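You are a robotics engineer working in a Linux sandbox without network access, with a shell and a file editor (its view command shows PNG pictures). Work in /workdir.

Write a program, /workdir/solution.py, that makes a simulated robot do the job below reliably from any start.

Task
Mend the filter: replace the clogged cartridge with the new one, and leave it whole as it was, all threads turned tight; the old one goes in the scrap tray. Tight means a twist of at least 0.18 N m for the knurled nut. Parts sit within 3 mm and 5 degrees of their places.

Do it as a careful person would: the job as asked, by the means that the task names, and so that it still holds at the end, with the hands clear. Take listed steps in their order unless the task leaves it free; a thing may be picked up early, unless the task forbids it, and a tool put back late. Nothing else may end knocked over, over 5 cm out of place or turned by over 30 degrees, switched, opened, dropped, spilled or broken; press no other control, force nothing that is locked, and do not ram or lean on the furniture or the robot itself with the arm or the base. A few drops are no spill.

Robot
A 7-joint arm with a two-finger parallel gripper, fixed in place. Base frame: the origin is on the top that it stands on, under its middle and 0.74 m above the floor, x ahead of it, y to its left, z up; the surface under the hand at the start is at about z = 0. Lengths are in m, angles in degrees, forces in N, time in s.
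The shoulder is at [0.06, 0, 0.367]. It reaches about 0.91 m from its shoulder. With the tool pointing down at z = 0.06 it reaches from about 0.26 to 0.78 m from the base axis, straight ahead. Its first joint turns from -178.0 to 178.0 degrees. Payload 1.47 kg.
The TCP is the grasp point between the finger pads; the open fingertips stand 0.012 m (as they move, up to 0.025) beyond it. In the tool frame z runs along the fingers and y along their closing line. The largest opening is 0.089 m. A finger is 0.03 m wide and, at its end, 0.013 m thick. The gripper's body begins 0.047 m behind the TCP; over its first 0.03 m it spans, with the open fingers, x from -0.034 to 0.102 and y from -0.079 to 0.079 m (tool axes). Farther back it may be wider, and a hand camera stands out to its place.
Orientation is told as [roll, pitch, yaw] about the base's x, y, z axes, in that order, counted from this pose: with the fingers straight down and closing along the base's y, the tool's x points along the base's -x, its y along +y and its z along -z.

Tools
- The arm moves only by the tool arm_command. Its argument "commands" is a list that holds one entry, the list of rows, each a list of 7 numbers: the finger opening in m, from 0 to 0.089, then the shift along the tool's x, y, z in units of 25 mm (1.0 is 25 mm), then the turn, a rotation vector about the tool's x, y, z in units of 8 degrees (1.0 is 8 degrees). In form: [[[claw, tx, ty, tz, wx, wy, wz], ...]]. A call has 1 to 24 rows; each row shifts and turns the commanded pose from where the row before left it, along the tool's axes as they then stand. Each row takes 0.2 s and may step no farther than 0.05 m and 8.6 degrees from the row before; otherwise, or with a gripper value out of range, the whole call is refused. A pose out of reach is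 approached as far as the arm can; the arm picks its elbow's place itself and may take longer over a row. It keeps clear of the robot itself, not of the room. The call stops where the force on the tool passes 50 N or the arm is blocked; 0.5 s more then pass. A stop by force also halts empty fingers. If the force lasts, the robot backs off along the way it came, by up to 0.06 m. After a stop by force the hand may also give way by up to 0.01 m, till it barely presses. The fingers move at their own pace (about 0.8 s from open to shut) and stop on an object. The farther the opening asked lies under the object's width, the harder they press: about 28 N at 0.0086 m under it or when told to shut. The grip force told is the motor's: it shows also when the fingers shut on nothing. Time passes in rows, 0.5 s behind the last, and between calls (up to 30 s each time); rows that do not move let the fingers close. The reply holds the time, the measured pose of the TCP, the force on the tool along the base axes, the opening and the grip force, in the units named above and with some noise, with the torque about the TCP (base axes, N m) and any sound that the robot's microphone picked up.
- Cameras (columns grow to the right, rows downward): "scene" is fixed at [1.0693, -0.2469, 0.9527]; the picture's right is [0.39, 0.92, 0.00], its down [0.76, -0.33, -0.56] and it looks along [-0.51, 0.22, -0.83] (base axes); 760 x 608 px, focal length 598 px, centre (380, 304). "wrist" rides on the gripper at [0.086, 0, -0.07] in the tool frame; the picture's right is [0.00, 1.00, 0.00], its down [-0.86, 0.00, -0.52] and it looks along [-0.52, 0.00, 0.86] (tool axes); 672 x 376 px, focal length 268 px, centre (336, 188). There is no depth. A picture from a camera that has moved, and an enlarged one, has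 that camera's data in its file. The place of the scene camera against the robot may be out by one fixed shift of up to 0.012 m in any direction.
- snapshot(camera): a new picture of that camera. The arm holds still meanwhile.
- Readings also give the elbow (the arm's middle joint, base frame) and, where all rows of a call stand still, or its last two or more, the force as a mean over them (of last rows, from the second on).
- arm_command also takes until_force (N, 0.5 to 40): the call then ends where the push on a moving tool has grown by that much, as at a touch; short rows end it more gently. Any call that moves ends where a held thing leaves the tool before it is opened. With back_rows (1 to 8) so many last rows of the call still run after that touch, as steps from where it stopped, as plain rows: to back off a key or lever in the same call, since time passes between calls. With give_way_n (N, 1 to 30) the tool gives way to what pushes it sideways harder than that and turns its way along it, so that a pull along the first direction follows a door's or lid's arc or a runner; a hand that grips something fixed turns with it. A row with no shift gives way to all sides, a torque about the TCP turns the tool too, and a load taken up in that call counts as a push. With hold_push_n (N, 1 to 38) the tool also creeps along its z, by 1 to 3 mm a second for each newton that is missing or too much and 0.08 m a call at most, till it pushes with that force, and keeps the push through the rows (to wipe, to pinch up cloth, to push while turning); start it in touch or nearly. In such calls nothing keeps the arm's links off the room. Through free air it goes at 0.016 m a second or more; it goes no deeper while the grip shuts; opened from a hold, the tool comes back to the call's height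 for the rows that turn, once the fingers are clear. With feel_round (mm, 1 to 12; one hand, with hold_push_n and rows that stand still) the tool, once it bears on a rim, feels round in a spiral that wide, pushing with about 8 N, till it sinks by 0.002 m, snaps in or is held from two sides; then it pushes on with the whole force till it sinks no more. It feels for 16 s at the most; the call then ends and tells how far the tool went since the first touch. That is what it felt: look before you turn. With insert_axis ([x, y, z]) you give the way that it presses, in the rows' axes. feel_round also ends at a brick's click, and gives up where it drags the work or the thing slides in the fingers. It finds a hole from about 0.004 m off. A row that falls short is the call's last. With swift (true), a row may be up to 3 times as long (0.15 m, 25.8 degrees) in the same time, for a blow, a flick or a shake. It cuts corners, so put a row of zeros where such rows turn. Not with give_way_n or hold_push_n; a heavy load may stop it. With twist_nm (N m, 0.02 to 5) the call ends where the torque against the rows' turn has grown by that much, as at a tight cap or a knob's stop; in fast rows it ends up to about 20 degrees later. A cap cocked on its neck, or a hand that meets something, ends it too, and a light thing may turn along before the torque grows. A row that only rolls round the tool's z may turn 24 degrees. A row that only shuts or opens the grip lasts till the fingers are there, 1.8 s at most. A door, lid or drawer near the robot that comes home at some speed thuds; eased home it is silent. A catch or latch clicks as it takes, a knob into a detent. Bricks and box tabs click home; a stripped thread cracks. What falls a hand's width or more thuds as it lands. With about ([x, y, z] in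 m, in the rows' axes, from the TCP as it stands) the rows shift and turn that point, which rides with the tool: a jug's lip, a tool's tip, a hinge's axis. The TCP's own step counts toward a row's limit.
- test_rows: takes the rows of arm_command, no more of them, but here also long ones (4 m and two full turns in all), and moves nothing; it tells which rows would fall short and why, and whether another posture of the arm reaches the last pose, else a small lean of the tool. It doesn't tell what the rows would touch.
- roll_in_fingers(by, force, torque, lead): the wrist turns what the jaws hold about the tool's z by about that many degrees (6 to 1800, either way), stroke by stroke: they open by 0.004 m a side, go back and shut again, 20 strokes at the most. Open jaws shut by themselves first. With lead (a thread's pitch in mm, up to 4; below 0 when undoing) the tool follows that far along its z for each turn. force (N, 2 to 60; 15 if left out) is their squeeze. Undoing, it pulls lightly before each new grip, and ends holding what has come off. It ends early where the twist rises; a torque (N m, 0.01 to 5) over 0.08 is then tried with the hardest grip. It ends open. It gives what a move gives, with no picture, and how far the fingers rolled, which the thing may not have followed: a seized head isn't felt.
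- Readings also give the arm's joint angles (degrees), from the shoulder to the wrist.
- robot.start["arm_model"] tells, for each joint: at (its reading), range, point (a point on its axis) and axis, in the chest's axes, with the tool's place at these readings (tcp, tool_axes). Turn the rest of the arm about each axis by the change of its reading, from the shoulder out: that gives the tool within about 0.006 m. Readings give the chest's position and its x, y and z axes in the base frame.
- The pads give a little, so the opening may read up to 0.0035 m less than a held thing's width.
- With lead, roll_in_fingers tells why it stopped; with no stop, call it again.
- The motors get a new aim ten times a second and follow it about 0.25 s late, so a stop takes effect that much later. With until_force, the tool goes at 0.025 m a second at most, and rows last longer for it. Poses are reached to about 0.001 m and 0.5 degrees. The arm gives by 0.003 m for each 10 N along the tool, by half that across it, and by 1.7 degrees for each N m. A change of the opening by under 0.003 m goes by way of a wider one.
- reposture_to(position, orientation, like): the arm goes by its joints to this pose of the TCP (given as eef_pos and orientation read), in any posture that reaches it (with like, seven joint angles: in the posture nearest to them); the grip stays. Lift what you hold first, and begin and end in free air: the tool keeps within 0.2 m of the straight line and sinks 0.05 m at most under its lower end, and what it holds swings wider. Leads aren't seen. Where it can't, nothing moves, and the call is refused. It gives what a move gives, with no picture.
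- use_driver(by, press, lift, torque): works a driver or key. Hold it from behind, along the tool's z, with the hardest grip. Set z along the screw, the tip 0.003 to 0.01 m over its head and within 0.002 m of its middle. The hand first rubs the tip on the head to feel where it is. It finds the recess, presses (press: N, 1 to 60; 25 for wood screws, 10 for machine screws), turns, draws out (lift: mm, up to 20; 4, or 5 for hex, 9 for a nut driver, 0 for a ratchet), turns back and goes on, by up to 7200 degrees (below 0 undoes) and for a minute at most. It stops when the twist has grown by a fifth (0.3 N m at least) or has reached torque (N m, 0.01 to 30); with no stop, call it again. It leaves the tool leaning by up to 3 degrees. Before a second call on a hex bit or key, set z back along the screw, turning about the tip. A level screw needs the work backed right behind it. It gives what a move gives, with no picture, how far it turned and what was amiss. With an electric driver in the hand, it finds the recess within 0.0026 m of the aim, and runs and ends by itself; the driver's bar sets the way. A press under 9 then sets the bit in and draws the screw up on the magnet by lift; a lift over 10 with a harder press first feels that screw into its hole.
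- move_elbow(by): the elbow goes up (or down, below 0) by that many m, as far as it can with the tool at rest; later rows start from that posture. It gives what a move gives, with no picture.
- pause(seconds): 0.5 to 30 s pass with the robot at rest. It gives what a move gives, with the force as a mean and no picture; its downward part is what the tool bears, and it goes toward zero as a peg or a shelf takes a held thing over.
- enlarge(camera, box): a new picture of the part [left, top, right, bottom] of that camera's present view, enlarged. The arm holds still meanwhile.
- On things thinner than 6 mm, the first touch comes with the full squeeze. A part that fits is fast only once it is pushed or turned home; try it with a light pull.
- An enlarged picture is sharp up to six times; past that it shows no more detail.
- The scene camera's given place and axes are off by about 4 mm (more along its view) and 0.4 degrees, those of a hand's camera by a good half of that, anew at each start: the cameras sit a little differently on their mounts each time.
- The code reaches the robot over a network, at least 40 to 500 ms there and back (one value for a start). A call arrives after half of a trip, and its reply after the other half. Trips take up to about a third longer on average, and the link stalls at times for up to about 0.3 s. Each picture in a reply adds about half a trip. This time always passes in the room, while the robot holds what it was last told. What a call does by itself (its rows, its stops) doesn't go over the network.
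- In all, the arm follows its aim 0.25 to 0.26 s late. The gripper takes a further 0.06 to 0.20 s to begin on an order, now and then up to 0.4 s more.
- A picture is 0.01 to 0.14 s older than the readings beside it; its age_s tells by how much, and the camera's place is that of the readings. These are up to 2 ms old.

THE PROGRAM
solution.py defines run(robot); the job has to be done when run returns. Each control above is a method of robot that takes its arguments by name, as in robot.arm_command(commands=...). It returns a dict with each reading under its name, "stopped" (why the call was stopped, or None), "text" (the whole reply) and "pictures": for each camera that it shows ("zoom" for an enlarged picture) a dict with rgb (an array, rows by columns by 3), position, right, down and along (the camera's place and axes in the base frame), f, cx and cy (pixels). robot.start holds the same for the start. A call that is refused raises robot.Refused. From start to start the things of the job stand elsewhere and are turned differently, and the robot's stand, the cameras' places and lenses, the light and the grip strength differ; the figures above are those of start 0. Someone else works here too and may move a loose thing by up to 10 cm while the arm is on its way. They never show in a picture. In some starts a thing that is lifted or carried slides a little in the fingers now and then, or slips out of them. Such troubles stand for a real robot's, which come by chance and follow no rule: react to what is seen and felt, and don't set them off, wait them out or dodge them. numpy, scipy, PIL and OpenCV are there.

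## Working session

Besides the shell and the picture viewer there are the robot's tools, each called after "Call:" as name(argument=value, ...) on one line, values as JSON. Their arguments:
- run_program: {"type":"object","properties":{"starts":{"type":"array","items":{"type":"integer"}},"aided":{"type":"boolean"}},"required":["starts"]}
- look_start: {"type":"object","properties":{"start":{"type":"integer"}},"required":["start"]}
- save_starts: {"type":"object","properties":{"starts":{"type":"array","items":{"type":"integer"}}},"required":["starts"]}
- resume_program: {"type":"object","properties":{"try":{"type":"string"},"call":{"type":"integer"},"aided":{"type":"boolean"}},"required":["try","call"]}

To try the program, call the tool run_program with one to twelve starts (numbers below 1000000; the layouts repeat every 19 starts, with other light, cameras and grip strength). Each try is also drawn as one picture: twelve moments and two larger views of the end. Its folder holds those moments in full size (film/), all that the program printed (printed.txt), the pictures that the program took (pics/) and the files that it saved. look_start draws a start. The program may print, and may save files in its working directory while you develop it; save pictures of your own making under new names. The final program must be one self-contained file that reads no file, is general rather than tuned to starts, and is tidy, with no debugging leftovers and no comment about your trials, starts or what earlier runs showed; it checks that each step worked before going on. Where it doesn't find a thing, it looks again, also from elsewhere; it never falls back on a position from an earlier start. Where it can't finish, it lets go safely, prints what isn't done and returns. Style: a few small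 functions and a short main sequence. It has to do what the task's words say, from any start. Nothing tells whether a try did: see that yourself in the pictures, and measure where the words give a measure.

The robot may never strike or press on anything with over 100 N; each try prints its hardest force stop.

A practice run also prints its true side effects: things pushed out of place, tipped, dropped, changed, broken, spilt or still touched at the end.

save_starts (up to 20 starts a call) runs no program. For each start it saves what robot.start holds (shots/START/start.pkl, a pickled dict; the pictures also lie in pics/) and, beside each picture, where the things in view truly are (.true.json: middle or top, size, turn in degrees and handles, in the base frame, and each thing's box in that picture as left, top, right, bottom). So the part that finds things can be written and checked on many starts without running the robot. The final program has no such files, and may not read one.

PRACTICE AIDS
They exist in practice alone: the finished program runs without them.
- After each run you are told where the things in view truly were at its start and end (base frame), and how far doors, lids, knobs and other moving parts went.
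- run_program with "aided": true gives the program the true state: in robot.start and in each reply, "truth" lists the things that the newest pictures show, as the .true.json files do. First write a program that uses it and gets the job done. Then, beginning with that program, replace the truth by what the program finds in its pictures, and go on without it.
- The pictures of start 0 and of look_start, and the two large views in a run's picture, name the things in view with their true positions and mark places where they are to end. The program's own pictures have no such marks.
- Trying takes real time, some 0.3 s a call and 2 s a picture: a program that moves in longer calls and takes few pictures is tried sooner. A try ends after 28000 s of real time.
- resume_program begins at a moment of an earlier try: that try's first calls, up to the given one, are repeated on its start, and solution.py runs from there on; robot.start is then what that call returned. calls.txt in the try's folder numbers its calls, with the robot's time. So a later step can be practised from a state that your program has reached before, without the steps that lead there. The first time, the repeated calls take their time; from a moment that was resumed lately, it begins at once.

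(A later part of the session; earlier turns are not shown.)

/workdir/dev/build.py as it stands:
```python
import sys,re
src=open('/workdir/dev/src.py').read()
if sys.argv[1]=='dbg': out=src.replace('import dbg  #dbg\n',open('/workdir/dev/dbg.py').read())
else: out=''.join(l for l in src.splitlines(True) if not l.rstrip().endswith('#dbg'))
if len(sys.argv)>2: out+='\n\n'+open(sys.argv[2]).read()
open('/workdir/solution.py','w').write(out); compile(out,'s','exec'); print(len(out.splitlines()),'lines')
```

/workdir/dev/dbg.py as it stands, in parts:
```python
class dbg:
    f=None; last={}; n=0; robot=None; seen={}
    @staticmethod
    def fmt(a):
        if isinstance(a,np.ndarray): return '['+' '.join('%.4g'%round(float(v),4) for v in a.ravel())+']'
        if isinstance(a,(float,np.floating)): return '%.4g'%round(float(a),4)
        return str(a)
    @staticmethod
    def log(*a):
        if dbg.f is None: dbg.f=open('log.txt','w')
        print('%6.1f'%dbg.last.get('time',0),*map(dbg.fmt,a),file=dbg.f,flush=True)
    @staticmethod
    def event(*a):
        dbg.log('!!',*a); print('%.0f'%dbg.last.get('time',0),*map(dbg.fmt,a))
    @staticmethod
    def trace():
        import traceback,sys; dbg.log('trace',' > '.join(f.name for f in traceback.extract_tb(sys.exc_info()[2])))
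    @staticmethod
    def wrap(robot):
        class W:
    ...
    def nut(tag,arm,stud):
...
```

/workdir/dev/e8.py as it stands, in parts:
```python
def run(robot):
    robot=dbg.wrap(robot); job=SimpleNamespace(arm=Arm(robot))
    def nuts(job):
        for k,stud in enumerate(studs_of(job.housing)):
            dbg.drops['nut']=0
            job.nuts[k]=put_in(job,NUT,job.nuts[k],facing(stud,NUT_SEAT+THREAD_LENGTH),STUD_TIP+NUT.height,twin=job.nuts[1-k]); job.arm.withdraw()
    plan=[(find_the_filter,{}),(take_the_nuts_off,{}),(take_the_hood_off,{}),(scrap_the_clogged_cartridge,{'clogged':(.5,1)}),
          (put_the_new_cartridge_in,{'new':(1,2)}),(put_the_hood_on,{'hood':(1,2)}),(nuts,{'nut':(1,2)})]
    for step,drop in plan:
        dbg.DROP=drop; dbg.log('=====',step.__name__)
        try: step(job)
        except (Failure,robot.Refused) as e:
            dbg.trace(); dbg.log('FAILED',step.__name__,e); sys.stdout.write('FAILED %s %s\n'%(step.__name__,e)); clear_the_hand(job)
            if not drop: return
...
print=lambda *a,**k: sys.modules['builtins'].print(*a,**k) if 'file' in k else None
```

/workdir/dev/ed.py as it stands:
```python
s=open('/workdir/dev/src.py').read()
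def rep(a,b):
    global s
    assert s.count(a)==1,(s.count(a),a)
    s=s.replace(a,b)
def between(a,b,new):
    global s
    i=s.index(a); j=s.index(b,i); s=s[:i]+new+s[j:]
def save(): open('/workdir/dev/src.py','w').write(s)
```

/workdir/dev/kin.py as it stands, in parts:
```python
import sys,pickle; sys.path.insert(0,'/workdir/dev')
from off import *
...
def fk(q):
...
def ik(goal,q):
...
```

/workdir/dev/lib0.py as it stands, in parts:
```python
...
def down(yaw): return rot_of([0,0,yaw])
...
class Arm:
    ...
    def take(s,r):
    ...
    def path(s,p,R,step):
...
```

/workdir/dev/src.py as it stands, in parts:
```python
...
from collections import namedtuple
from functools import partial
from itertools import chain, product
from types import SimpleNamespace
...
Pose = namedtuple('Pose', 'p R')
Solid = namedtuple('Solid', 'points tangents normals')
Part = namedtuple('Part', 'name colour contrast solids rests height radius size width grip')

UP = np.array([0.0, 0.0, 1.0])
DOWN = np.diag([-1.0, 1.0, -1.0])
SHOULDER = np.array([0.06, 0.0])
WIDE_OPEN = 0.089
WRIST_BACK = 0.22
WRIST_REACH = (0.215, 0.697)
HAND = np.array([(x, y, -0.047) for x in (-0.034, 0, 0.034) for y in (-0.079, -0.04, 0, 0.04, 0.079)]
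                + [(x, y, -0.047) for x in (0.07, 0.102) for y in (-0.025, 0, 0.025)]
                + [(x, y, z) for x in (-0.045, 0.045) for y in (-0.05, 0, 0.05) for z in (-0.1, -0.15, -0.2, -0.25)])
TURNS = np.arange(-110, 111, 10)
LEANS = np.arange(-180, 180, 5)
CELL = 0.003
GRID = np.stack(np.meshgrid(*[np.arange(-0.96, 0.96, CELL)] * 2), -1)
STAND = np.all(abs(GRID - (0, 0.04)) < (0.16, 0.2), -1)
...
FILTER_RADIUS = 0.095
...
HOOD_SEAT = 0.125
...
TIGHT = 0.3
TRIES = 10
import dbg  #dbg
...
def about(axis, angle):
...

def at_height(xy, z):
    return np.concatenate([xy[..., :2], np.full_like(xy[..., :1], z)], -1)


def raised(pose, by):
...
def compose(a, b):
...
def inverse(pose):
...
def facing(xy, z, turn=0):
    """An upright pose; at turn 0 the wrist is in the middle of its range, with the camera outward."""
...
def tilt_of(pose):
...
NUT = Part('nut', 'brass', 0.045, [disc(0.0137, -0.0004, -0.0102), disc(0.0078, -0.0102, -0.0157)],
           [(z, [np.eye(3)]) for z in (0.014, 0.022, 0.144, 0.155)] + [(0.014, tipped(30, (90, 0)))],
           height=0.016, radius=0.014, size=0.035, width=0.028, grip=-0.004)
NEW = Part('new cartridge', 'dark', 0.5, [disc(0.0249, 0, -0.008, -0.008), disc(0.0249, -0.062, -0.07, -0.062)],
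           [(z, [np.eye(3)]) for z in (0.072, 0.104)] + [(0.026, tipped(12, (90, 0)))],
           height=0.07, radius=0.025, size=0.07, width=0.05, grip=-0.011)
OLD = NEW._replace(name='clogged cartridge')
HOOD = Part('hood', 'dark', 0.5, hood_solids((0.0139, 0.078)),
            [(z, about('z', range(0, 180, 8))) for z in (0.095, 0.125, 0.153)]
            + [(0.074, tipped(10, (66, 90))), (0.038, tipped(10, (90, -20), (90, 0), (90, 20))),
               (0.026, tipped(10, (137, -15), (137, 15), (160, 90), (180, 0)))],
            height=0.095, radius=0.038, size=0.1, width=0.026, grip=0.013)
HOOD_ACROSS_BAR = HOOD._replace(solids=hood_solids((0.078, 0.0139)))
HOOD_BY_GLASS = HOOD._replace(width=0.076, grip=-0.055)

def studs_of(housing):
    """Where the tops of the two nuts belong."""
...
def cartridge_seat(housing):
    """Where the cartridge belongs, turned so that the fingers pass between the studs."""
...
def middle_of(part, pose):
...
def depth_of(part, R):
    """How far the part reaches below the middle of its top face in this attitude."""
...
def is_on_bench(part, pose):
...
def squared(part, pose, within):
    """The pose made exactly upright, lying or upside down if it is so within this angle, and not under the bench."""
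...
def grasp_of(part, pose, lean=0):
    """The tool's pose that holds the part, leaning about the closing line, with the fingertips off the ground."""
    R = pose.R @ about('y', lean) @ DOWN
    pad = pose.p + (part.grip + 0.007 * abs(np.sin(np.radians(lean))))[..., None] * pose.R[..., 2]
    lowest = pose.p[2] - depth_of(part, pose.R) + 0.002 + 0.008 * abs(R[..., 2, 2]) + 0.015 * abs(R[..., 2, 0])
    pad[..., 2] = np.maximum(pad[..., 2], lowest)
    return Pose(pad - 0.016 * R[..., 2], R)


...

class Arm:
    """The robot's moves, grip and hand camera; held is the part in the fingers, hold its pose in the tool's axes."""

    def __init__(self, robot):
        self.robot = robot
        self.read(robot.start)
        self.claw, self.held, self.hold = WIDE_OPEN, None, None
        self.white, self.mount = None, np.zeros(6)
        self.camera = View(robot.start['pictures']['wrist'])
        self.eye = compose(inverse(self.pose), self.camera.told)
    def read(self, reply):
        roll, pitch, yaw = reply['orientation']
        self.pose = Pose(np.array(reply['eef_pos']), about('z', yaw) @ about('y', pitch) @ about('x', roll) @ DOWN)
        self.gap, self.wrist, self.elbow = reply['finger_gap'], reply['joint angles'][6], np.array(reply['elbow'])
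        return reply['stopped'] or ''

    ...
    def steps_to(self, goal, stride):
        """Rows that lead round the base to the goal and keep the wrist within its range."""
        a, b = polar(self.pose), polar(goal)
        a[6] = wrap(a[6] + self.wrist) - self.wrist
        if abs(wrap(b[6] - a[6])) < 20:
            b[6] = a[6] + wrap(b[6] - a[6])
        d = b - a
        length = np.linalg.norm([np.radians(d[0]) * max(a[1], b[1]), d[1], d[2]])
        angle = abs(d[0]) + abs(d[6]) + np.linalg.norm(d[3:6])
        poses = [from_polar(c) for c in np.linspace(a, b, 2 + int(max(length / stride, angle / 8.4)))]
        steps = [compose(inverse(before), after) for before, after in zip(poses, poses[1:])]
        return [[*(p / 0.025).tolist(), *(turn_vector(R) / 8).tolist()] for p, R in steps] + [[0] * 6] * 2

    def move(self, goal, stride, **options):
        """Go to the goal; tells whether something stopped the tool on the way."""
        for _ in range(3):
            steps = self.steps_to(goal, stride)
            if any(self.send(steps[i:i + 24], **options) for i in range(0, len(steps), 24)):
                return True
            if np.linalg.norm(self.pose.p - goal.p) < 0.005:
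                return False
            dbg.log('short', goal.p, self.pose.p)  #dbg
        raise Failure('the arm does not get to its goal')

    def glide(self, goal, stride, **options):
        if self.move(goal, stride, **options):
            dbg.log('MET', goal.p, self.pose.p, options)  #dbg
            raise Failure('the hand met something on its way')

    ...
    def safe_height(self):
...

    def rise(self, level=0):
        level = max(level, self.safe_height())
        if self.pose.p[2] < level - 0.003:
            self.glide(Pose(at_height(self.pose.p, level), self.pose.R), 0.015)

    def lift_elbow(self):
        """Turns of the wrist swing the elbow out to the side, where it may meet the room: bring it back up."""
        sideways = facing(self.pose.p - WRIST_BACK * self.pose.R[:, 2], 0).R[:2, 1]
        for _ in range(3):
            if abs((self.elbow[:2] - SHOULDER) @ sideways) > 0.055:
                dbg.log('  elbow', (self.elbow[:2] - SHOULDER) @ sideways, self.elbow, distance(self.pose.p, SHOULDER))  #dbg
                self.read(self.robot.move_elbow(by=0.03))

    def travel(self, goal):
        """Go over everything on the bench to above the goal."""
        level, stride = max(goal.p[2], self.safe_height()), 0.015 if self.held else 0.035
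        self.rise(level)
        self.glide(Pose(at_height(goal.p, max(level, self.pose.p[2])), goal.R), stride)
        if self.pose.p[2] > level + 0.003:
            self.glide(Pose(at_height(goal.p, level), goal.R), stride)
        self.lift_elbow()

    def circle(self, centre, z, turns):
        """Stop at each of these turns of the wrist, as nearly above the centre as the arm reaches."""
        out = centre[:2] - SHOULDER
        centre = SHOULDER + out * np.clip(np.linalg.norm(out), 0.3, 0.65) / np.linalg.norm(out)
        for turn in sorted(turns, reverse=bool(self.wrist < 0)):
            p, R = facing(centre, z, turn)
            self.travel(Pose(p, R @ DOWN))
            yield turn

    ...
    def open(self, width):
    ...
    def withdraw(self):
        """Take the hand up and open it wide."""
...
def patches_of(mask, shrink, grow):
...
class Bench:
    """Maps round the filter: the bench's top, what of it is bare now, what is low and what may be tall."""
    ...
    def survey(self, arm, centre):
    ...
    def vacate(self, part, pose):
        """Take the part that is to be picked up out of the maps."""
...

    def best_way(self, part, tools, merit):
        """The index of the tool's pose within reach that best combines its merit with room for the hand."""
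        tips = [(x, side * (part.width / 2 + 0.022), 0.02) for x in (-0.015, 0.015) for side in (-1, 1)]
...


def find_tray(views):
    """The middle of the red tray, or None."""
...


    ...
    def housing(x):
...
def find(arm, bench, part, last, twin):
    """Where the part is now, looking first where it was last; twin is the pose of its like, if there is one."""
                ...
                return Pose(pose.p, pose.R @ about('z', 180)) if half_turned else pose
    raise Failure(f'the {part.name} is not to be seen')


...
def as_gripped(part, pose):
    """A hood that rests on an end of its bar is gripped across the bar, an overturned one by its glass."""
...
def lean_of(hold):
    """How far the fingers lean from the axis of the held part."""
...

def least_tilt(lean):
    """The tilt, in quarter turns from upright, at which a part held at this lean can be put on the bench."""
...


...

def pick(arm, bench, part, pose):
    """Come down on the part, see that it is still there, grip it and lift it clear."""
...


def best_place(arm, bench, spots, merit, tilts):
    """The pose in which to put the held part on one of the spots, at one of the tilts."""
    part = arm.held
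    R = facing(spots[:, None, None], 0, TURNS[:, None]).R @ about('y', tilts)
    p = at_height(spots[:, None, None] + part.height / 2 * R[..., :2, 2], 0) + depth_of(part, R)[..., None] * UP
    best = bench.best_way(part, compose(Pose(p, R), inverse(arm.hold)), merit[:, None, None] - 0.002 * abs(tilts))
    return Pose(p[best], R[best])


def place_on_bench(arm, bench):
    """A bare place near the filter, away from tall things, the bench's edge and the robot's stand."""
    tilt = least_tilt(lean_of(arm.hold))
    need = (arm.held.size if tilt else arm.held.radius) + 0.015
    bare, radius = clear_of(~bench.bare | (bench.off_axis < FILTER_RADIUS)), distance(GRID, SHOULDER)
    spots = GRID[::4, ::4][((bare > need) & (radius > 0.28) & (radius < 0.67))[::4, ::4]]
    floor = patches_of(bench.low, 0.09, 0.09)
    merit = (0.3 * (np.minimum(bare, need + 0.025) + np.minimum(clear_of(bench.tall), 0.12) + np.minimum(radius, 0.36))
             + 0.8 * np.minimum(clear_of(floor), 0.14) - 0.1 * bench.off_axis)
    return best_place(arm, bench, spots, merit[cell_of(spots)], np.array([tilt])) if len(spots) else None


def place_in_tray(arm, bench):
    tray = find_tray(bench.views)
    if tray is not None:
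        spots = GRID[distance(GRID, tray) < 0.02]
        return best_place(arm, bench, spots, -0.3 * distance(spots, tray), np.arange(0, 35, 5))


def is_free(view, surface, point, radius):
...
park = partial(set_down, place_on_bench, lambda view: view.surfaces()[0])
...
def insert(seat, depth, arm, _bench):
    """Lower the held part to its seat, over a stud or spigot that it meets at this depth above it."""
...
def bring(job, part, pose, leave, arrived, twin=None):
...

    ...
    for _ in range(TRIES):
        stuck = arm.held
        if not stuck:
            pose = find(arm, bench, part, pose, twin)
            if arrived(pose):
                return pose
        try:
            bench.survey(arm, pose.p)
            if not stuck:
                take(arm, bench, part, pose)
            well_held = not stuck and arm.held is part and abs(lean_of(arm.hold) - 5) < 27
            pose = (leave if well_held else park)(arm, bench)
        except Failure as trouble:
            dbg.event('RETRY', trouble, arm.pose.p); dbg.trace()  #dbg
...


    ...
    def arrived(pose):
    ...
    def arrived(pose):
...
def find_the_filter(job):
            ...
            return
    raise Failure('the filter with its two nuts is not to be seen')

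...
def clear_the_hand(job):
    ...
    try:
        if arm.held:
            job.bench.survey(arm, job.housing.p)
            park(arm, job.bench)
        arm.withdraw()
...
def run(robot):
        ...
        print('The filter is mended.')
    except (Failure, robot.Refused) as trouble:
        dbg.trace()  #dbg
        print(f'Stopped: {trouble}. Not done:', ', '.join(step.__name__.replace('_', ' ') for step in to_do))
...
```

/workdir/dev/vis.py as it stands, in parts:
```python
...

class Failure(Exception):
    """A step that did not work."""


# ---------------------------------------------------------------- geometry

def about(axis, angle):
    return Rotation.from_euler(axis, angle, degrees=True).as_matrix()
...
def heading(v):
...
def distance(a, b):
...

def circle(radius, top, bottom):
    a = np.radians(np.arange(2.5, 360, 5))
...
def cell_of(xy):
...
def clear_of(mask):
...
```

```bash
cd /workdir && cp dev/src.py dev/src_v3.py && grep -h "pick .* lean" runs/02[347]*/log.txt | awk '{ $1=""; print }' | sed -E 's/ turn.*//' | sort | uniq -c; cat dev/off.py | head -30
cat > /tmp/e.py <<'E'
import sys; sys.path.insert(0,'/workdir/dev')
from ed import *
rep('''WIDE_OPEN = 0.089
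WRIST_BACK = 0.22
WRIST_REACH = (0.215, 0.697)
''','''SHOULDER_HEIGHT = 0.367
UPPER_ARM, FOREARM = 0.298, 0.351
WRIST_REACH = (0.139, 0.621)
WIDE_OPEN = 0.089
''')
rep('''def at_height(xy, z):''','''def unit(v):
    return v / np.linalg.norm(v, axis=-1, keepdims=True)


def angle_about(axis, a, b):
    return np.degrees(np.arctan2((np.cross(a, b) * axis).sum(-1), (a * b).sum(-1)))


def at_height(xy, z):''')
rep('''class Arm:
''','''def wrist_for(tool):
    """For the tool's pose, with the elbow up: the wrist's place from the shoulder, and its three joint angles."""
    along, reach = tool.R[..., 2], tool.p - at_height(SHOULDER, SHOULDER_HEIGHT)
    hinge = unit(np.cross(UP, reach))
    for _ in range(4):
        wrist = reach - 0.247 * along - 0.076 * np.cross(along, hinge)
        span, level = np.linalg.norm(wrist, axis=-1, keepdims=True), unit(np.cross(UP, wrist))
        dip = 0.222 + np.arccos(np.clip((span ** 2 + FOREARM ** 2 - UPPER_ARM ** 2) / (2 * span * FOREARM), -1, 1))
        forearm = np.cos(dip) * unit(wrist) + np.sin(dip) * np.cross(level, unit(wrist))
        hinge = np.cross(forearm, along)
        hinge = unit(hinge * np.sign((hinge * level).sum(-1, keepdims=True)) + 1e-6 * level)
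    return (wrist, angle_about(forearm, level, hinge), angle_about(hinge, forearm, along),
            angle_about(along, -hinge, tool.R[..., 1]))


class Arm:
''')
save()
E
python3 /tmp/e.py; cat > /tmp/t.py <<'E'
import sys; sys.path.insert(0,'/workdir/dev')
from kin import *
z=.035
for pitch in (0,-30,25,40,55):
    print('pitch',pitch,'true J5/J6/J7 Wz : estimate')
    for r in (.25,.32,.4,.5,.6,.7):
        row=[]
        for turn in (0,45,90,135):
            q=np.array([0,0,0,130,0,50,-turn*1.])
            for s in np.linspace(0,1,9):
                p,R=facing(SHOULDER+[.45+s*(r-.45),0],.2+s*(z-.2),turn); T=Pose(p,R@about('y',s*pitch)@DOWN); q,e=ik(T,q)
            W=fk(q)[1][5]; w,a,b,c=wrist_for(T)
            row.append(('      --      ' if e>2 else '%4d%4d%4d %2d'%(q[4],q[5],q[6],W[2]*100))+':%4d%4d%4d %2d'%(a,b,c,w[2]*100+36.7))
        print('%.2f'%r,'|'.join(row))
E
python3 /tmp/t.py
```

```text
     22  pick clogged cartridge lean 0
      1  pick hood lean -10
      1  pick hood lean -5
     52  pick hood lean 0
      1  pick hood lean 10
      1  pick new cartridge lean -10
      3  pick new cartridge lean -5
     26  pick new cartridge lean 0
      2  pick new cartridge lean 10
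      1  pick new cartridge lean 25
      1  pick new cartridge lean 5
      2  pick nut lean -120
     10  pick nut lean -30
      4  pick nut lean -5
     35  pick nut lean 0
import sys,types,glob,json,re,numpy as np
sys.path.insert(0,'/workdir/dev')
class _D(types.ModuleType):
    def __getattr__(s,k):
        if k.startswith('__'): raise AttributeError
        return lambda *a,**kw: (print(*a) if k=='log' and _D.v else None)
_D.v=False
sys.modules['dbg']=_D('dbg')
import pio
from src import *
import src
def pics(d,kind='wrist'): return sorted(glob.glob(f'{d}/pics/*_{kind}.png'),key=lambda f:int(f.split('/')[-1].split('_')[0]))
def surveys(d):
    """triples of survey pictures"""
    fs=[f for f in pics(d) if json.load(open(f[:-3]+'json'))['position'][2]>0.41 and not f.split('/')[-1].startswith('000')]
    return [fs[i:i+3] for i in range(0,len(fs)-2,3)]
pitch 0 true J5/J6/J7 Wz : estimate
0.25    0  -6   0 28:   0  -6   0 28|   0  -6 -45 28:   0  -6 -45 28|   0  -6 -90 28:   0  -6 -89 28|   0  -6-135 28:   0  -6-135 28
0.32    0   2   0 28:   0   1   0 28|   0   2 -44 28:   0   1 -45 28|   0   2 -89 28:   0   1 -89 28|   0   2-134 28:   0   1-135 28
0.40    0  11   0 28:   0  11   0 28|   0  11 -44 28:   0  11 -45 28|   0  11 -89 28:   0  11 -89 28|   0  11-134 28:   0  11-135 28
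0.50    0  22   0 28:   0  22   0 28|   0  22 -44 28:   0  22 -45 28|   0  22 -89 28:   0  22 -89 28|   0  22-134 28:   0  22-135 28
0.60    0  36   0 28:   0  36   0 28|   0  36 -44 28:   0  36 -45 28|   0  36 -89 28:   0  36 -89 28|   0  36-134 28:   0  36-135 28
0.70    0  56   0 28:   0  56   0 28|   0  56 -44 28:   0  56 -45 28|   0  56 -89 28:   0  56 -89 28|   0  56-134 28:   0  56-135 28
pitch -30 true J5/J6/J7 Wz : estimate
0.25    0  40   0 28:   0  40   0 28| -28  36  -7 28: -28  36  -7 28| -70  30  -6 28: -70  31  -6 28|-124  30   0 28:  46 -43-132 22
0.32    0  47   0 28:   0  47   0 28| -25  43 -13 28: -25  43 -13 28| -63  33 -17 28: -63  33 -17 28|-119  26 -10 28:  53 -37-151 21
0.40    0  57   0 28:   0  57   0 28| -22  50 -18 28: -22  50 -18 28| -56  36 -28 28: -56  36 -28 28|-109  23 -24 28:  67 -30-175 21
0.50    0  71   0 28:   0  71   0 28| -20  62 -24 28: -20  62 -24 28| -47  42 -40 27: -47  42 -40 27| -92  21 -43 27:  83 -21 140 27
0.60       --      :   0 100   0 28| -18  81 -31 28: -18  81 -31 28| -39  51 -52 27: -39  51 -52 27| -72  22 -65 26: -69  22 -68 26
0.70       --      :   0 101   0 28|      --      : -18  94 -36 27| -31  70 -68 26: -31  70 -68 26| -51  28 -88 24: -50  28 -88 25
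pitch 25 true J5/J6/J7 Wz : estimate
0.25    0 -66   0 22:   0 -66   0 22| 126  24-177 29: -40 -39 -44 23|  74  25-171 29:  73  25-171 29|  30  30-171 29:  30  30-172 29
0.32    0 -49   0 22:   0 -49   0 22| 118  20-164 28: -50 -31 -25 22|  64  27-160 28:  64  27-159 28|  25  36-165 28:  25  36-165 29
0.40    0 -35   0 22:   0 -35   0 22| 104  18-147 28: -71 -24   3 22|  54  31-147 28:  54  31-147 28|  22  44-160 28:  22  44-160 28
0.50    0 -20   0 22:   0 -20   0 22|  82  17-124 27:  86  17-129 27|  43  37-134 28:  43  37-134 28|  18  55-154 28:  18  55-154 28
0.60    0  -7   0 22:   0  -7   0 22|  59  20-101 26:  57  21 -99 26|  34  47-123 27:  34  47-123 27|  16  72-148 28:  16  72-148 28
0.70    0   7   0 22:   0   7   0 22|  39  29 -80 25:  39  29 -80 25|  27  66-109 26:  27  66-109 26|      --      :  15  90-143 28
pitch 40 true J5/J6/J7 Wz : estimate
0.25    0-100   0 17:   0-101   0 17| 117  42-187 27: -59 -47 -52 19|  64  41-176 27:  64  41-175 27|  26  48-173 27:  26  48-173 27
0.32    0 -81   0 17:   0 -82   0 17| 117  39-177 27: -60 -47 -32 18|  61  43-167 27:  61  43-167 27|  25  55-168 27:  25  55-168 27
0.40    0 -64   0 17:   0 -64   0 17| 113  35-166 27: -66 -42 -12 17|  57  46-157 26:  57  46-157 26|  23  63-163 27:  23  63-163 27
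0.50    0 -47   0 17:   0 -47   0 17| 104  31-151 26: -80 -37  14 17|  52  52-145 26:  52  52-145 26|  22  76-156 26:  22  76-156 26
0.60    0 -32   0 17:   0 -32   0 17|  90  29-133 25: -88 -29  45 25|  46  59-133 25:  46  59-133 25|      --      :  22 101-146 26
0.70    0 -17   0 17:   0 -17   0 17|  72  30-112 24:  71  31-111 24|      --      :  39  79-114 24|      --      :  23 102-145 26
pitch 55 true J5/J6/J7 Wz : estimate
0.25    0-123   0 11:   0-123   0 11| 103  57-195 23: -82 -48 -49 13|  56  55-178 23:  56  55-178 23|  23  65-174 23:  23  65-174 23
0.32    0-107   0 11:   0-107   0 11| 109  56-186 23: -74 -58 -34 12|  58  59-171 23:  58  59-171 23|  24  73-169 23:  24  73-169 23
0.40    0 -90   0 11:   0 -90   0 11| 112  53-176 23: -71 -58 -18 11|  58  62-163 23:  58  62-163 23|  24  82-164 23:  24  82-164 23
0.50    0 -72   0 11:   0 -72   0 11| 110  49-164 23: -74 -54   1 11|  56  67-152 23:  56  67-152 23|  26  99-155 23:  26  99-155 23
0.60    0 -56   0 11:   0 -56   0 11| 105  44-151 23: -84 -49  26 12|  54  74-138 22:  54  74-139 22|      --      :  29 113-147 22
0.70    0 -40   0 11:   0 -40   0 11|  95  41-134 22:  72  50-114 12|      --      :  52  86-120 20|      --      :  30 113-145 22
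```

```bash
cd /workdir && cat > /tmp/e.py <<'E'
import sys; sys.path.insert(0,'/workdir/dev')
from ed import *
rep('''        hinge = np.cross(forearm, along)
        hinge = unit(hinge * np.sign((hinge * level).sum(-1, keepdims=True)) + 1e-6 * level)
''','''        hinge = unit(np.where(along[..., 2:] < -0.98, level, np.cross(forearm, along)))
''')
rep('''    for _ in range(4):
        wrist = reach''','''    for _ in range(5):
        wrist = reach''')
save()
E
python3 /tmp/e.py; sed -i 's/(0,-30,25,40,55)/(-30,-15,15,40)/; s/(0,45,90,135)/(0,45,135,165)/' /tmp/t.py; python3 /tmp/t.py
```

```text
pitch -30 true J5/J6/J7 Wz : estimate
0.25    0  40   0 28:   0  40   0 28| -28  36  -7 28: -28  36  -7 28|-124  30   0 28:-124  30   0 28|-161  32   1 28:-161  32   1 28
0.32    0  47   0 28:   0  47   0 28| -25  43 -13 28: -25  43 -13 28|-119  26 -10 28:-119  26 -10 28|-159  25  -3 28:-159  25  -3 28
0.40    0  57   0 28:   0  57   0 28| -22  50 -18 28: -22  50 -18 28|-109  23 -24 28:-110  23 -23 28|-154  17 -11 28:-154  17 -11 28
0.50    0  71   0 28:   0  71   0 28| -20  62 -24 28: -20  62 -24 28| -92  21 -43 27: -94  21 -41 27|-137   8 -31 28:-149  10 -21 27
0.60       --      :   0 100   0 28| -18  81 -31 28: -18  81 -31 28| -72  22 -65 26: -73  22 -64 26|-100   5 -70 26:-151  13 -16 22
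0.70       --      :   0 101   0 28|      --      : -18  94 -36 27| -51  28 -88 24: -51  28 -88 24| -52   7-116 23: -82   7 -83 21
pitch -15 true J5/J6/J7 Wz : estimate
0.25    0  18   0 29:   0  18   0 29| -37  17  -7 29: -37  17  -7 29|-126  12 -12 29:-129  12 -10 29|-160   9  -7 29:-160   9  -7 29
0.32    0  26   0 29:   0  26   0 29| -26  23 -17 29: -26  23 -17 29|-107   9 -33 28:-127  11 -14 28|-144   4 -26 29:-172   7  -3 28
0.40    0  35   0 29:   0  35   0 29| -19  31 -24 29: -19  31 -24 29| -82   9 -58 28:-107  10 -30 27|-108   1 -66 28:-167  13  -1 25
0.50    0  47   0 29:   0  47   0 29| -14  42 -29 29: -14  42 -29 29| -50  13 -87 27: -53  12 -84 27| -53   2-117 26:-114   4 -49 25
0.60    0  63   0 29:   0  63   0 29| -11  56 -34 28: -11  56 -34 28| -29  21-106 26: -29  21-106 26| -18  11-148 25: -18  11-148 25
0.70       --      :   0  86   0 29|      --      : -10  82 -39 28| -18  36-118 26: -18  36-118 26|  -8  26-157 25:  -8  26-157 25
pitch 15 true J5/J6/J7 Wz : estimate
0.25    0 -40   0 25:-180   9 180 29| 126  12-167 29: 129  12-169 29|  37  17-172 29:  37  17-172 29|  11  18-176 29:  11  18-177 29
0.32    0 -27   0 25: 179   1-179 29| 107   9-146 28: 127  11-165 28|  26  23-162 29:  26  23-162 29|   8  26-173 29:   8  26-173 29
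0.40    0 -15   0 25:-180  15-180 25|  82   9-121 28: 107  10-149 27|  19  31-155 29:  19  31-155 29|   6  34-171 29:   6  34-171 29
0.50    1  -2   0 25:-179   2 179 25|  50  13 -92 27:  53  12 -95 27|  14  42-150 29:  14  42-150 29|   4  46-170 29:   4  46-170 29
0.60    0   9   0 25:   0   9   0 25|  29  21 -73 26:  29  21 -73 26|  11  56-145 28:  11  56-145 28|   3  62-168 29:   3  62-168 29
0.70    0  25   0 25:   0  25   0 25|  18  36 -61 26:  18  36 -61 26|      --      :  10  82-140 28|      --      :   3  85-166 29
pitch 40 true J5/J6/J7 Wz : estimate
0.25    0-100   0 17:-180  52-180 27| 117  42-187 27: 117  42 172 27|  26  48-173 27:  26  48-173 27|   8  52-177 27:   8  52-177 27
0.32    0 -81   0 17:-180  42-180 27| 117  39-177 27: 117  39-177 27|  25  55-168 27:  25  55-168 27|   7  60-175 27:   7  60-175 27
0.40    0 -64   0 17:-180  33 180 27| 113  35-166 27: 113  35-166 27|  23  63-163 27:  23  63-163 27|   7  70-173 27:   7  70-173 27
0.50    0 -47   0 17:-180  21 180 27| 104  31-151 26: 104  31-152 26|  22  76-156 26:  22  76-156 26|   7  87-171 27:   7  87-171 27
0.60    0 -32   0 17:-179   8 180 27|  90  29-133 25:  91  29-134 25|      --      :  22 101-146 26|      --      :   7 108-168 27
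0.70    0 -17   0 17:-180  17 180 17|  72  30-112 24:  73  30-112 24|      --      :  23 102-145 26|      --      :   8 109-167 27
```

```bash
cd /workdir && cat > /tmp/e.py <<'E'
import sys; sys.path.insert(0,'/workdir/dev')
from ed import *
rep('''class Failure(Exception):
    """A step did not work."""
''','''class Failure(Exception):
    """A step did not work; it may be worth another try."""


class Lost(Exception):
    """A thing is not to be seen from anywhere."""
''')
rep('''class Arm:
''','''def strain_of(tools):
    """What speaks against each of the tool's poses: the limits of reach and of the wrist, and a stretched wrist."""
    wrist, twist, bend, roll = wrist_for(tools)
    out = np.hypot(wrist[..., 0], wrist[..., 1])
    return (10 * abs(out - np.clip(out, *WRIST_REACH))
            + np.interp(np.maximum(abs(twist), abs(roll)), [0, 90, 130, 160, 180], [0, 0.008, 0.04, 0.12, 1])
            + np.maximum(20 - bend, 0) * np.where(tools.R[..., 2, 2] < -0.98, 0.0003, 0.01))


def lifted(tool, level):
    """The tool's pose moved up to the level, or as near to it as the arm reaches."""
    x, y, z = wrist_for(tool)[0]
    highest = np.sqrt(max((UPPER_ARM + FOREARM - 0.005) ** 2 - x ** 2 - y ** 2, 0))
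    return raised(tool, max(0, min(level - tool.p[2], highest - z)))


class Arm:
''')
rep('''        self.gap, self.wrist, self.elbow = reply['finger_gap'], reply['joint angles'][6], np.array(reply['elbow'])
''','''        self.orientation, self.gap, self.joints = reply['orientation'], reply['finger_gap'], reply['joint angles']
''')
rep("a[6] = wrap(a[6] + self.wrist) - self.wrist","a[6] = wrap(a[6] + self.joints[6]) - self.joints[6]")
rep("reverse=bool(self.wrist < 0)","reverse=self.joints[6] < 0")
between("    def rise(self","    def circle(",'''    def rise(self, level=0):
        goal = lifted(self.pose, max(level, self.safe_height()))
        if goal.p[2] > self.pose.p[2] + 0.003:
            self.glide(goal, 0.015)

    def straighten(self):
        """Turns of the tool swing the elbow out to the side, where it may meet the room: bring it back up."""
        wrist, *angles = wrist_for(self.pose)
        like = [float(angle) for angle in (heading(wrist), self.joints[1], 0, self.joints[3], *angles)]
        if abs(np.subtract(like, self.joints)).max() > 15:
            was = np.array(self.joints)  #dbg
            with suppress(self.robot.Refused):
                self.read(self.robot.reposture_to(position=self.pose.p.tolist(), orientation=self.orientation,
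                                                  like=like))
            dbg.log('  elbow', was.round(), np.round(like), np.round(self.joints))  #dbg

    def travel(self, goal):
        """Go over everything on the bench to above the goal."""
        goal = lifted(goal, self.safe_height())
        level, stride = max(goal.p[2], self.pose.p[2]), 0.015 if self.held else 0.035
        self.rise(level)
        self.straighten()
        self.glide(lifted(goal, level), stride)
        self.straighten()
        if self.pose.p[2] > goal.p[2] + 0.003:
            self.glide(goal, stride)

''')
rep("from functools import partial\n","from contextlib import suppress\nfrom functools import partial\n")
rep("dbg.log('short', goal.p, self.pose.p)  #dbg","dbg.log('short', goal.p, self.pose.p, np.round(self.joints))  #dbg")
rep("dbg.log('MET', goal.p, self.pose.p, options)  #dbg","dbg.log('MET', goal.p, self.pose.p, options, np.round(self.joints))  #dbg")
between("    def best_way(","def find_tray",'''    def ease_of(self, part, tools):
        """How well each of the tool's poses suits: room for the hand, no strain, and no mishap there before."""
        tips = [(x, side * (part.width / 2 + 0.022), 0.02) for x in (-0.015, 0.015) for side in (-1, 1)]
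        points = tools.p[..., None, :] + np.r_[HAND, tips] @ tools.R.swapaxes(-1, -2)
        cells = cell_of(points)
        tall, low = (np.where(points[..., 2] < level, clear_of(mask)[cells], 1).min(-1)
                     for mask, level in ((self.tall, 0.2), (~self.bare, 0.045)))
        room = np.minimum(tall, 0.04) + 0.5 * np.minimum(low, 0.02) + 4 * (np.minimum(tall, 0.008) + np.minimum(low, 0))
        repeats = sum((distance(tools.p, p) < 0.03) & ((tools.R * R).sum((-1, -2)) > 2.9) for p, R in self.mishaps)
        dbg.ease(points, tall, low, tools)  #dbg
        return room - strain_of(tools) - 0.04 * repeats


def best_of(scores):
    return np.unravel_index(scores.argmax(), scores.shape)


''')
rep("raise Failure(f'the {part.name} is not to be seen')","raise Lost(f'the {part.name} is not to be seen')")
rep("raise Failure('the filter with its two nuts is not to be seen')","raise Lost('the filter with its two nuts is not to be seen')")
rep("""    except (Failure, robot.Refused) as trouble:
        dbg.trace()""","""    except (Failure, Lost, robot.Refused) as trouble:
        dbg.trace()""")
# parts: leans
rep("'name colour contrast solids rests height radius size width grip'","'name colour contrast solids rests height radius size width grip leans'")
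rep("size=0.035, width=0.028, grip=-0.004)","size=0.035, width=0.028, grip=-0.004, leans=range(-180, 180, 5))")
rep("size=0.07, width=0.05, grip=-0.011)","size=0.07, width=0.05, grip=-0.011, leans=range(-90, 95, 5))")
rep("size=0.1, width=0.026, grip=0.013)","size=0.1, width=0.026, grip=0.013, leans=range(-90, 95, 5))")
rep("HOOD._replace(width=0.076, grip=-0.055)","HOOD._replace(width=0.076, grip=-0.055, leans=[*range(-180, -70, 5), *range(75, 180, 5)])")
rep("LEANS = np.arange(-180, 180, 5)\n","")
rep("lowest = pose.p[2] - depth_of(part, pose.R) + 0.002","lowest = pose.p[..., 2] - depth_of(part, pose.R) + 0.002")
between("def least_tilt","def pick(",'''def release_tilt(lean):
    """The tilt at which a part held at this lean is let go on the bench: it rocks from there to upright or lying."""
    rest = -90 * np.sign(lean) * np.ceil((abs(lean - 15) - 62) / 90)
    return rest + np.clip(np.clip(rest + lean, -15, 30) - rest - lean, -15, 15)


def slant_cost(pitch):
    """The hand may slant farther with its camera up than with its camera down."""
    return np.interp(pitch, [-90, -30, 0, 45, 60, 90], [20, 0.04, 0, 0.05, 0.1, 10])


def plan_grasp(bench, part, pose):
    """The part's pose, turned about its axis to the closing line that suits the hand, and the tool's lean."""
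    has_bar, upright, leans = part.name == HOOD.name, tilt_of(pose) < 15, np.array(part.leans)
    if upright and not has_bar and not is_on_bench(part, pose):
        return Pose(pose.p, cartridge_seat(bench.housing).R), 0
    ends = (0, 180) if 'cartridge' in part.name else (0,)
    flips, spins = np.array(list(product(ends, range(0, 360, 180 if has_bar else 5)))).T[..., None]
    R = pose.R @ about('x', flips) @ about('z', spins)
    tops = middle_of(part, pose) + part.height / 2 * R[..., 2]
    tools, tilts = grasp_of(part, Pose(tops, R), leans), release_tilt(leans)
    flaws = (slant_cost(np.degrees(np.arctan2(tools.R[..., 2, 0], -tools.R[..., 2, 2]))) + 3 * abs(tools.R[..., 2, 1])
             + slant_cost(leans + tilts) + 0.0025 * abs(tilts) + 0.001 * spins * has_bar * upright)
    bench.vacate(part, pose)
    i, k = best_of(bench.ease_of(part, tools) - flaws)
    dbg.way(bench, part, (i, k))  #dbg
    return Pose(tops[i, 0], R[i, 0]), leans[k]


''')
between("def best_place(","def place_in_tray",'''def best_place(arm, bench, spots, merit, tilts):
    """The pose in which to put the held part on one of the spots; laid down, it must be easy to take at a slant."""
    part, lean = arm.held, lean_of(arm.hold)
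    R = facing(spots[:, None, None], 0, TURNS[:, None]).R @ about('y', tilts)
    p = at_height(spots[:, None, None] + part.height / 2 * R[..., :2, 2], 0) + depth_of(part, R)[..., None] * UP
    tools = compose(Pose(p, R), inverse(arm.hold))
    scores = merit[:, None, None] - 0.002 * abs(tilts)
    if abs(tilts[0]) > 45:
        slant = about('y', np.clip(lean, -40, 60) - lean + wrap(-tilts[0], 90))
        scores = scores + bench.ease_of(part, Pose(tools.p, tools.R @ slant))
    best = best_of(scores + bench.ease_of(part, tools))
    dbg.way(bench, part, best)  #dbg
    return Pose(p[best], R[best])


def place_on_bench(arm, bench):
    """A bare place near the filter, away from tall things, the bench's edge and the robot's stand."""
    tilt = release_tilt(lean_of(arm.hold))
    need = (0.8 * arm.held.size if abs(tilt) > 45 else arm.held.radius) + 0.015
    bare, radius = clear_of(~bench.bare | (bench.off_axis < FILTER_RADIUS)), distance(GRID, SHOULDER)
    spots = GRID[::4, ::4][((bare > arm.held.radius + 0.015) & (radius > 0.28) & (radius < 0.67))[::4, ::4]]
    floor = patches_of(bench.low, 0.09, 0.09)
    merit = (0.3 * (np.minimum(bare, need + 0.025) + np.minimum(clear_of(bench.tall), 0.12) + np.minimum(radius, 0.36))
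             + 4 * np.minimum(bare, need) + 0.8 * np.minimum(clear_of(floor), 0.14) - 0.1 * bench.off_axis)
    return best_place(arm, bench, spots, merit[cell_of(spots)], np.array([tilt])) if len(spots) else None


''')
between("        stuck = arm.held\n","        except Failure as trouble:",'''        try:
            stuck = arm.held
            if not stuck:
                pose = find(arm, bench, part, pose, twin)
                if arrived(pose):
                    return pose
            bench.survey(arm, pose.p)
            if not stuck:
                take(arm, bench, part, pose)
            well_held = not stuck and arm.held is part and abs(lean_of(arm.hold) - 10) < 23
            pose = (leave if well_held else park)(arm, bench)
''')
between("    try:\n        if arm.held:\n            job.bench.survey","def run(robot)",'''    for _ in range(3):
        try:
            if arm.held:
                job.bench.survey(arm, job.housing.p)
                park(arm, job.bench)
            arm.withdraw()
            return arm.rise(0.28)
        except (Failure, arm.robot.Refused) as trouble:
            print(f'The hand is not clear: {trouble}.')


''')
rep("TRIES = 10","TRIES = 14")
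save()
d=open('/workdir/dev/dbg.py').read()
i=d.index("    @staticmethod\n    def way("); j=d.index("    @staticmethod\n    def nut(")
d=d[:i]+'''    @staticmethod
    def ease(*a): dbg.E=a
    @staticmethod
    def way(b,part,best):
        points,tall,low,tools=dbg.E; dbg.E=None; hand=points[best]; T=Pose(tools.p[best],np.broadcast_to(tools.R,tools.p.shape+(3,))[best]); w=wrist_for(T)
        im=np.zeros((*b.bare.shape,3),'u1')+60; im[b.bare]=(150,220,150); im[b.tall]=(120,40,120)
        for q in hand: i,j=cell_of(q); cv2.circle(im,(int(j),int(i)),1,(0,0,255) if q[2]<.2 else (255,128,0),-1)
        dbg.n+=1; cv2.imwrite('fit%03d_map.jpg'%dbg.n,im[::-1,260:])
        dbg.log('  way%03d'%dbg.n,part.name,'room',tall[best],low[best],'r',distance(T.p,SHOULDER),'J',np.round(w[1:]),'strain',strain_of(T),tall.shape)
'''+d[j:]
open('/workdir/dev/dbg.py','w').write(d)
E
python3 /tmp/e.py; sed -i 's/except (Failure,robot.Refused) as e/except (Failure,Lost,robot.Refused) as e/' dev/e8.py; python3 dev/build.py dbg; grep -h "way.*" runs/027_start39/log.txt | head -5; ls shots/0 shots/0/pics
```

```text
1195 lines
 252.1   way019 nut room 0.0395 0.021 wrist 0.6578 turn 40
 519.5   way025 nut room 0.0426 0.057 wrist 0.3923 turn 0
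 572.8   way028 hood room -0.0042 1 wrist 0.508 turn 88.49
 597.0   way030 hood room 0.0408 1 wrist 0.486 turn 60
 671.8   way034 clogged cartridge room 0.0348 1 wrist 0.6968 turn 10
shots/0:
pics
start.pkl

shots/0/pics:
000_scene.json
000_scene.png
000_scene.true.json
000_wrist.json
000_wrist.png
000_wrist.true.json
```

```bash
cd /workdir && cat > /tmp/e.py <<'E'
import sys; sys.path.insert(0,'/workdir/dev')
from ed import *
rep("        goal = lifted(goal, self.safe_height())\n","        goal = raised(goal, max(0, self.safe_height() - goal.p[2]))\n")
save()
E
python3 /tmp/e.py; cat > dev/t19.py <<'E'
import sys,time; sys.path.insert(0,'/workdir/dev')
from kin import *
from types import SimpleNamespace as NS
rng=np.random.default_rng(int(sys.argv[1]))
def mkbench():
    r=rng.uniform(.37,.56); az=rng.uniform(-40,40); c=SHOULDER+r*about('z',az)[:2,0]
    b=Bench(facing(c,HOOD_SEAT,rng.uniform(-90,90)))
    n=about('z',az+rng.choice([90,-90,0,45,-45]))[:2,0]   # edge direction
    top=((GRID-c)@n<.14)&((GRID-c)@n>-.6)
    t=about('z',heading(n)+90)[:2,0]*rng.choice([1,-1])
    tray=(abs((GRID-c-.2*t)@t)<.08)&(abs((GRID-c)@n+.02)<.065)
    hose=(abs((GRID-c)@n)<.02)&((GRID-c)@t<0)
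    pump=distance(GRID,c-.33*t)<.09
    def survey():
        b.top=top; b.low=~top|tray|hose; b.bare=top&~b.low&~pump&~STAND&(b.off_axis>FILTER_RADIUS)
        core=(np.min([distance(GRID,s) for s in studs_of(b.housing)],0)<.015)|(b.off_axis<.04)
        b.tall=np.where(b.off_axis<FILTER_RADIUS,core,~(b.bare|b.low))|STAND
    b.s=survey; survey(); return b
def check(tool):
    hi=raised(tool,max(0,.25-tool.p[2])); w=wrist_for(hi); q=np.array([heading(w[0]),0,0,120,*w[1:]])
    bad=''
    for s in np.linspace(1,0,6):
        q,e=ik(raised(tool,s*(hi.p[2]-tool.p[2])),q)
        if s==1: q,e=ik(hi,q)
        if e>2 or (q<RG[:,0]).any() or (q>RG[:,1]).any(): bad='BAD'
    return '%s r%.2f J%d/%d/%d'%(bad,distance(tool.p,SHOULDER),*q[4:])
for n in range(int(sys.argv[2])):
    b=mkbench(); part,tilt,roll,z=[(NUT,90,0,.014),(NUT,180,0,0),(NEW,90,0,.025),(HOOD,90,0,.038),(HOOD,66,90,.074),(HOOD,137,15,.026),(HOOD,180,0,.024)][n%7]
    ok=GRID[(clear_of(~b.bare)>part.size*.6)&(b.off_axis<.3)&(distance(GRID,SHOULDER)<.72)&(distance(GRID,SHOULDER)>.22)]
    R=about('z',rng.uniform(0,360))@about('y',tilt)@about('z',roll); m=ok[rng.integers(len(ok))]
    pose=Pose(at_height(m+part.height/2*R[:2,2],z),R); out=[]; t0=time.time()
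    for k in range(6):
        b.s(); g,p=as_gripped(part,pose); p,lean=plan_grasp(b,g,p); tool=grasp_of(g,p,lean)
        out.append('pick %d e%.2f %s'%(lean,b.ease_of(g,tool),check(tool)))
        arm=NS(held=g,hold=compose(inverse(tool),p))
        if g is part and abs(lean_of(arm.hold)-10)<23: break
        q=place_on_bench(arm,b); tool=compose(q,inverse(arm.hold)); out.append('put %d e%.2f %s'%(tilt_of(q),b.ease_of(g,tool),check(tool)))
        pose=squared(g,q,45)
        if g is HOOD_ACROSS_BAR: pose=Pose(pose.p,pose.R@about('z',90))
    print(part.name[:4],tilt,'|'.join(out),'%.0fs'%(time.time()-t0))
E
python3 dev/t19.py 1 21
```

```text
nut 90 pick 60 e0.08  r0.53 J-17/67/-23|put 15 e0.05  r0.66 J-45/73/125|pick 0 e0.08  r0.66 J0/46/0 2s
nut 180 pick 150 e0.07  r0.45 J90/25/34|put 105 e0.05  r0.66 J51/63/-125|pick 70 e0.08  r0.67 J-21/62/-61|put 14 e0.04  r0.65 J-52/81/128|pick 0 e0.08  r0.65 J0/44/0 4s
new  90 pick 60 e-0.04  r0.34 J-151/22/-7|put 15 e0.05  r0.65 J60/53/-124|pick 0 e0.08  r0.65 J0/48/0 2s
hood 90 pick 65 e-0.01  r0.34 J-129/15/-22|put 15 e0.04  r0.62 J65/57/-129|pick 0 e0.06  r0.62 J0/48/-69 2s
hood 66 pick -45 e-0.04  r0.61 J-15/8/21|put 14 e0.08  r0.40 J0/69/0|pick 0 e0.06  r0.41 J0/28/-89 2s
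hood 137 pick -135 e0.07  r0.35 J-26/22/62|put 105 e0.08  r0.66 J34/61/60|pick 60 e0.08  r0.66 J-31/67/-58|put 15 e0.05  r0.67 J-73/38/117|pick 0 e0.08  r0.67 J0/56/50 4s
hood 180 pick 150 e0.08  r0.35 J11/56/10|put 105 e0.04  r0.65 J-52/62/126|pick 75 e0.08  r0.67 J15/62/61|put 15 e0.04  r0.64 J-55/84/130|pick 0 e0.07  r0.64 J0/50/90 4s
nut 90 pick 60 e-0.01  r0.24 J-51/32/-6|put 14 e0.05  r0.66 J-52/63/125|pick 0 e0.08  r0.67 J0/47/0 2s
nut 180 pick 150 e0.08  r0.34 J0/49/0|put 105 e0.04  r0.64 J62/52/-129|pick 70 e0.08  r0.65 J-19/64/-52|put 14 e0.04  r0.65 J-52/81/128|pick 0 e0.08  r0.65 J0/44/0 5s
new  90 pick 60 e0.08  r0.53 J-6/76/-8|put 15 e0.05  r0.66 J-59/54/123|pick 0 e0.08  r0.67 J0/51/0 2s
hood 90 pick 60 e0.08  r0.43 J-67/32/-36|put 15 e0.05  r0.67 J-74/38/118|pick 0 e0.08  r0.66 J0/55/50 2s
hood 66 pick 40 e0.08  r0.56 J-21/65/-36|put 9 e0.07  r0.64 J-54/24/89|pick 0 e0.08  r0.63 J0/50/-49 1s
hood 137 pick 140 e0.06  r0.26 J42/15/-59|put 105 e0.05  r0.59 J86/23/-123|pick 90 e0.08  r0.65 J0/46/-36|put 89 e0.08  r0.46 J0/20/0|pick 60 e0.08  r0.47 J0/67/0|put 14 e0.05  r0.67 J-73/38/117|pick 0 e0.08  r0.66 J0/55/50 6s
hood 180 pick 150 e0.08  r0.43 J40/46/36|put 105 e0.05  r0.66 J-51/63/125|pick 75 e0.05  r0.68 J15/64/62|put 15 e0.04  r0.65 J55/85/-128|pick 0 e0.07  r0.65 J0/52/-89 4s
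nut 90 pick 75 e-0.02  r0.60 J-19/46/-55|put 15 e0.04  r0.65 J55/86/-129|pick 0 e0.08  r0.65 J0/43/0 2s
nut 180 pick 150 e0.06  r0.55 J17/71/26|put 105 e0.04  r0.66 J52/62/-126|pick 65 e0.08  r0.66 J-26/65/-57|put 14 e0.04  r0.65 J49/76/-129|pick 0 e0.08  r0.65 J0/43/0 4s
new  90 pick 60 e0.08  r0.39 J-3/56/-3|put 15 e0.05  r0.66 J59/54/-123|pick 0 e0.08  r0.67 J0/50/0 2s
hood 90 pick -90 e0.06  r0.35 J0/9/13|put 89 e0.07  r0.65 J0/46/-85|pick 60 e0.08  r0.65 J36/56/61|put 15 e0.04  r0.58 J72/44/-130|pick 0 e0.05  r0.58 J0/42/-59 4s
hood 66 pick -90 e0.04  r0.18 J-17/38/-10|put 89 e0.07  r0.65 J0/46/85|pick 60 e0.08  r0.65 J-36/56/-61|put 15 e0.04  r0.58 J-72/44/130|pick 0 e0.06  r0.58 J0/42/-29 3s
hood 137 pick 120 e0.08  r0.52 J-3/63/-36|put 89 e0.05  r0.59 J75/20/-112|pick 90 e0.08  r0.65 J0/45/-36|put 89 e0.08  r0.46 J0/20/0|pick 60 e0.08  r0.46 J0/67/0|put 15 e0.05  r0.67 J-73/38/117|pick 0 e0.08  r0.66 J0/55/50 5s
hood 180 pick 150 e0.08  r0.34 J-35/45/-25|put 105 e0.05  r0.66 J-51/63/125|pick -90 e0.05  r0.68 J0/52/-105|put 89 e0.07  r0.65 J0/46/85|pick 60 e0.08  r0.65 J-36/56/-61|put 15 e0.05  r0.66 J-74/38/118|pick 0 e0.07  r0.66 J0/54/50 5s
```

```bash
cd /workdir && cat > /tmp/e.py <<'E'
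import sys; sys.path.insert(0,'/workdir/dev')
from ed import *
between("    merit = (0.3 * (np.minimum(bare, need + 0.025)","    return best_place(arm, bench, spots, merit[cell_of(spots)]",'''    merit = (4 * np.minimum(bare, need) + 0.3 * np.minimum(bare, need + 0.025) - 0.1 * bench.off_axis
             + 0.3 * np.minimum(clear_of(bench.tall), 0.12) + 0.8 * np.minimum(clear_of(floor), 0.14)
             + np.interp(radius, [0.28, 0.36, 0.58, 0.67], [0, 0.024, 0.024, -0.02]))
''')
save()
E
python3 /tmp/e.py; python3 dev/t19.py 2 14; python3 dev/build.py dbg dev/e8.py
```

```text
nut 90 pick -90 e0.07  r0.23 J0/-11/-21|put 89 e0.07  r0.59 J0/33/91|pick 60 e0.08  r0.59 J-39/50/-49|put 15 e0.02  r0.58 J57/56/-138|pick 0 e0.08  r0.59 J0/33/0 4s
nut 180 pick 150 e0.08  r0.32 J23/43/11|put 105 e0.02  r0.58 J57/56/-139|pick 70 e0.07  r0.58 J-26/46/-52|put 15 e0.02  r0.58 J40/93/-139|pick 0 e0.08  r0.58 J0/32/0 4s
new  90 pick 60 e0.08  r0.42 J-3/59/-3|put 15 e0.03  r0.58 J-65/50/135|pick 0 e0.08  r0.58 J0/37/0 1s
hood 90 pick -90 e0.08  r0.29 J0/2/2|put 89 e0.07  r0.57 J0/34/86|pick 60 e0.08  r0.57 J-42/47/-51|put 15 e0.04  r0.58 J-72/44/130|pick 0 e0.08  r0.58 J0/42/60 3s
hood 66 pick 40 e0.08  r0.40 J-59/30/-45|put 9 e0.07  r0.58 J-63/21/99|pick 0 e0.08  r0.58 J0/42/-49 2s
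hood 137 pick 110 e0.06  r0.26 J47/36/-2|put 89 e0.07  r0.58 J-45/22/93|pick 70 e0.08  r0.63 J13/72/34|put 14 e0.02  r0.58 J53/75/-137|pick 0 e0.05  r0.58 J0/42/-89 4s
hood 180 pick 160 e0.05  r0.38 J-8/46/-11|put 105 e0.03  r0.61 J-46/88/134|pick 60 e0.08  r0.60 J39/50/55|put 15 e0.04  r0.58 J-72/44/129|pick 0 e0.08  r0.58 J0/43/60 4s
nut 90 pick 60 e0.08  r0.44 J-70/31/-33|put 15 e0.02  r0.58 J-49/63/139|pick 0 e0.08  r0.58 J0/32/0 2s
nut 180 pick 150 e0.08  r0.44 J0/62/0|put 105 e0.02  r0.58 J57/56/-139|pick 60 e0.07  r0.58 J-34/56/-45|put 15 e0.02  r0.58 J57/56/-138|pick 0 e0.08  r0.58 J0/33/0 4s
new  90 pick 60 e0.08  r0.35 J5/51/4|put 15 e0.03  r0.58 J65/50/-134|pick 0 e0.08  r0.58 J0/38/-4 2s
hood 90 pick 65 e0.07  r0.32 J-23/39/-15|put 15 e0.03  r0.59 J66/55/-133|pick 0 e0.05  r0.58 J0/43/-69 2s
hood 66 pick 40 e0.08  r0.58 J11/79/21|put 9 e0.07  r0.58 J-63/21/99|pick 0 e0.06  r0.58 J0/42/-49 2s
hood 137 pick -135 e0.08  r0.42 J-36/13/11|put 105 e0.08  r0.58 J33/57/47|pick 60 e0.08  r0.57 J-41/48/-51|put 15 e0.04  r0.58 J-72/44/129|pick 0 e0.08  r0.58 J0/43/60 3s
hood 180 pick 150 e0.08  r0.31 J23/49/17|put 105 e0.02  r0.57 J-56/57/137|pick 60 e0.08  r0.59 J30/63/45|put 15 e0.04  r0.58 J-72/44/130|pick 0 e0.08  r0.58 J0/42/60 3s
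1214 lines
```

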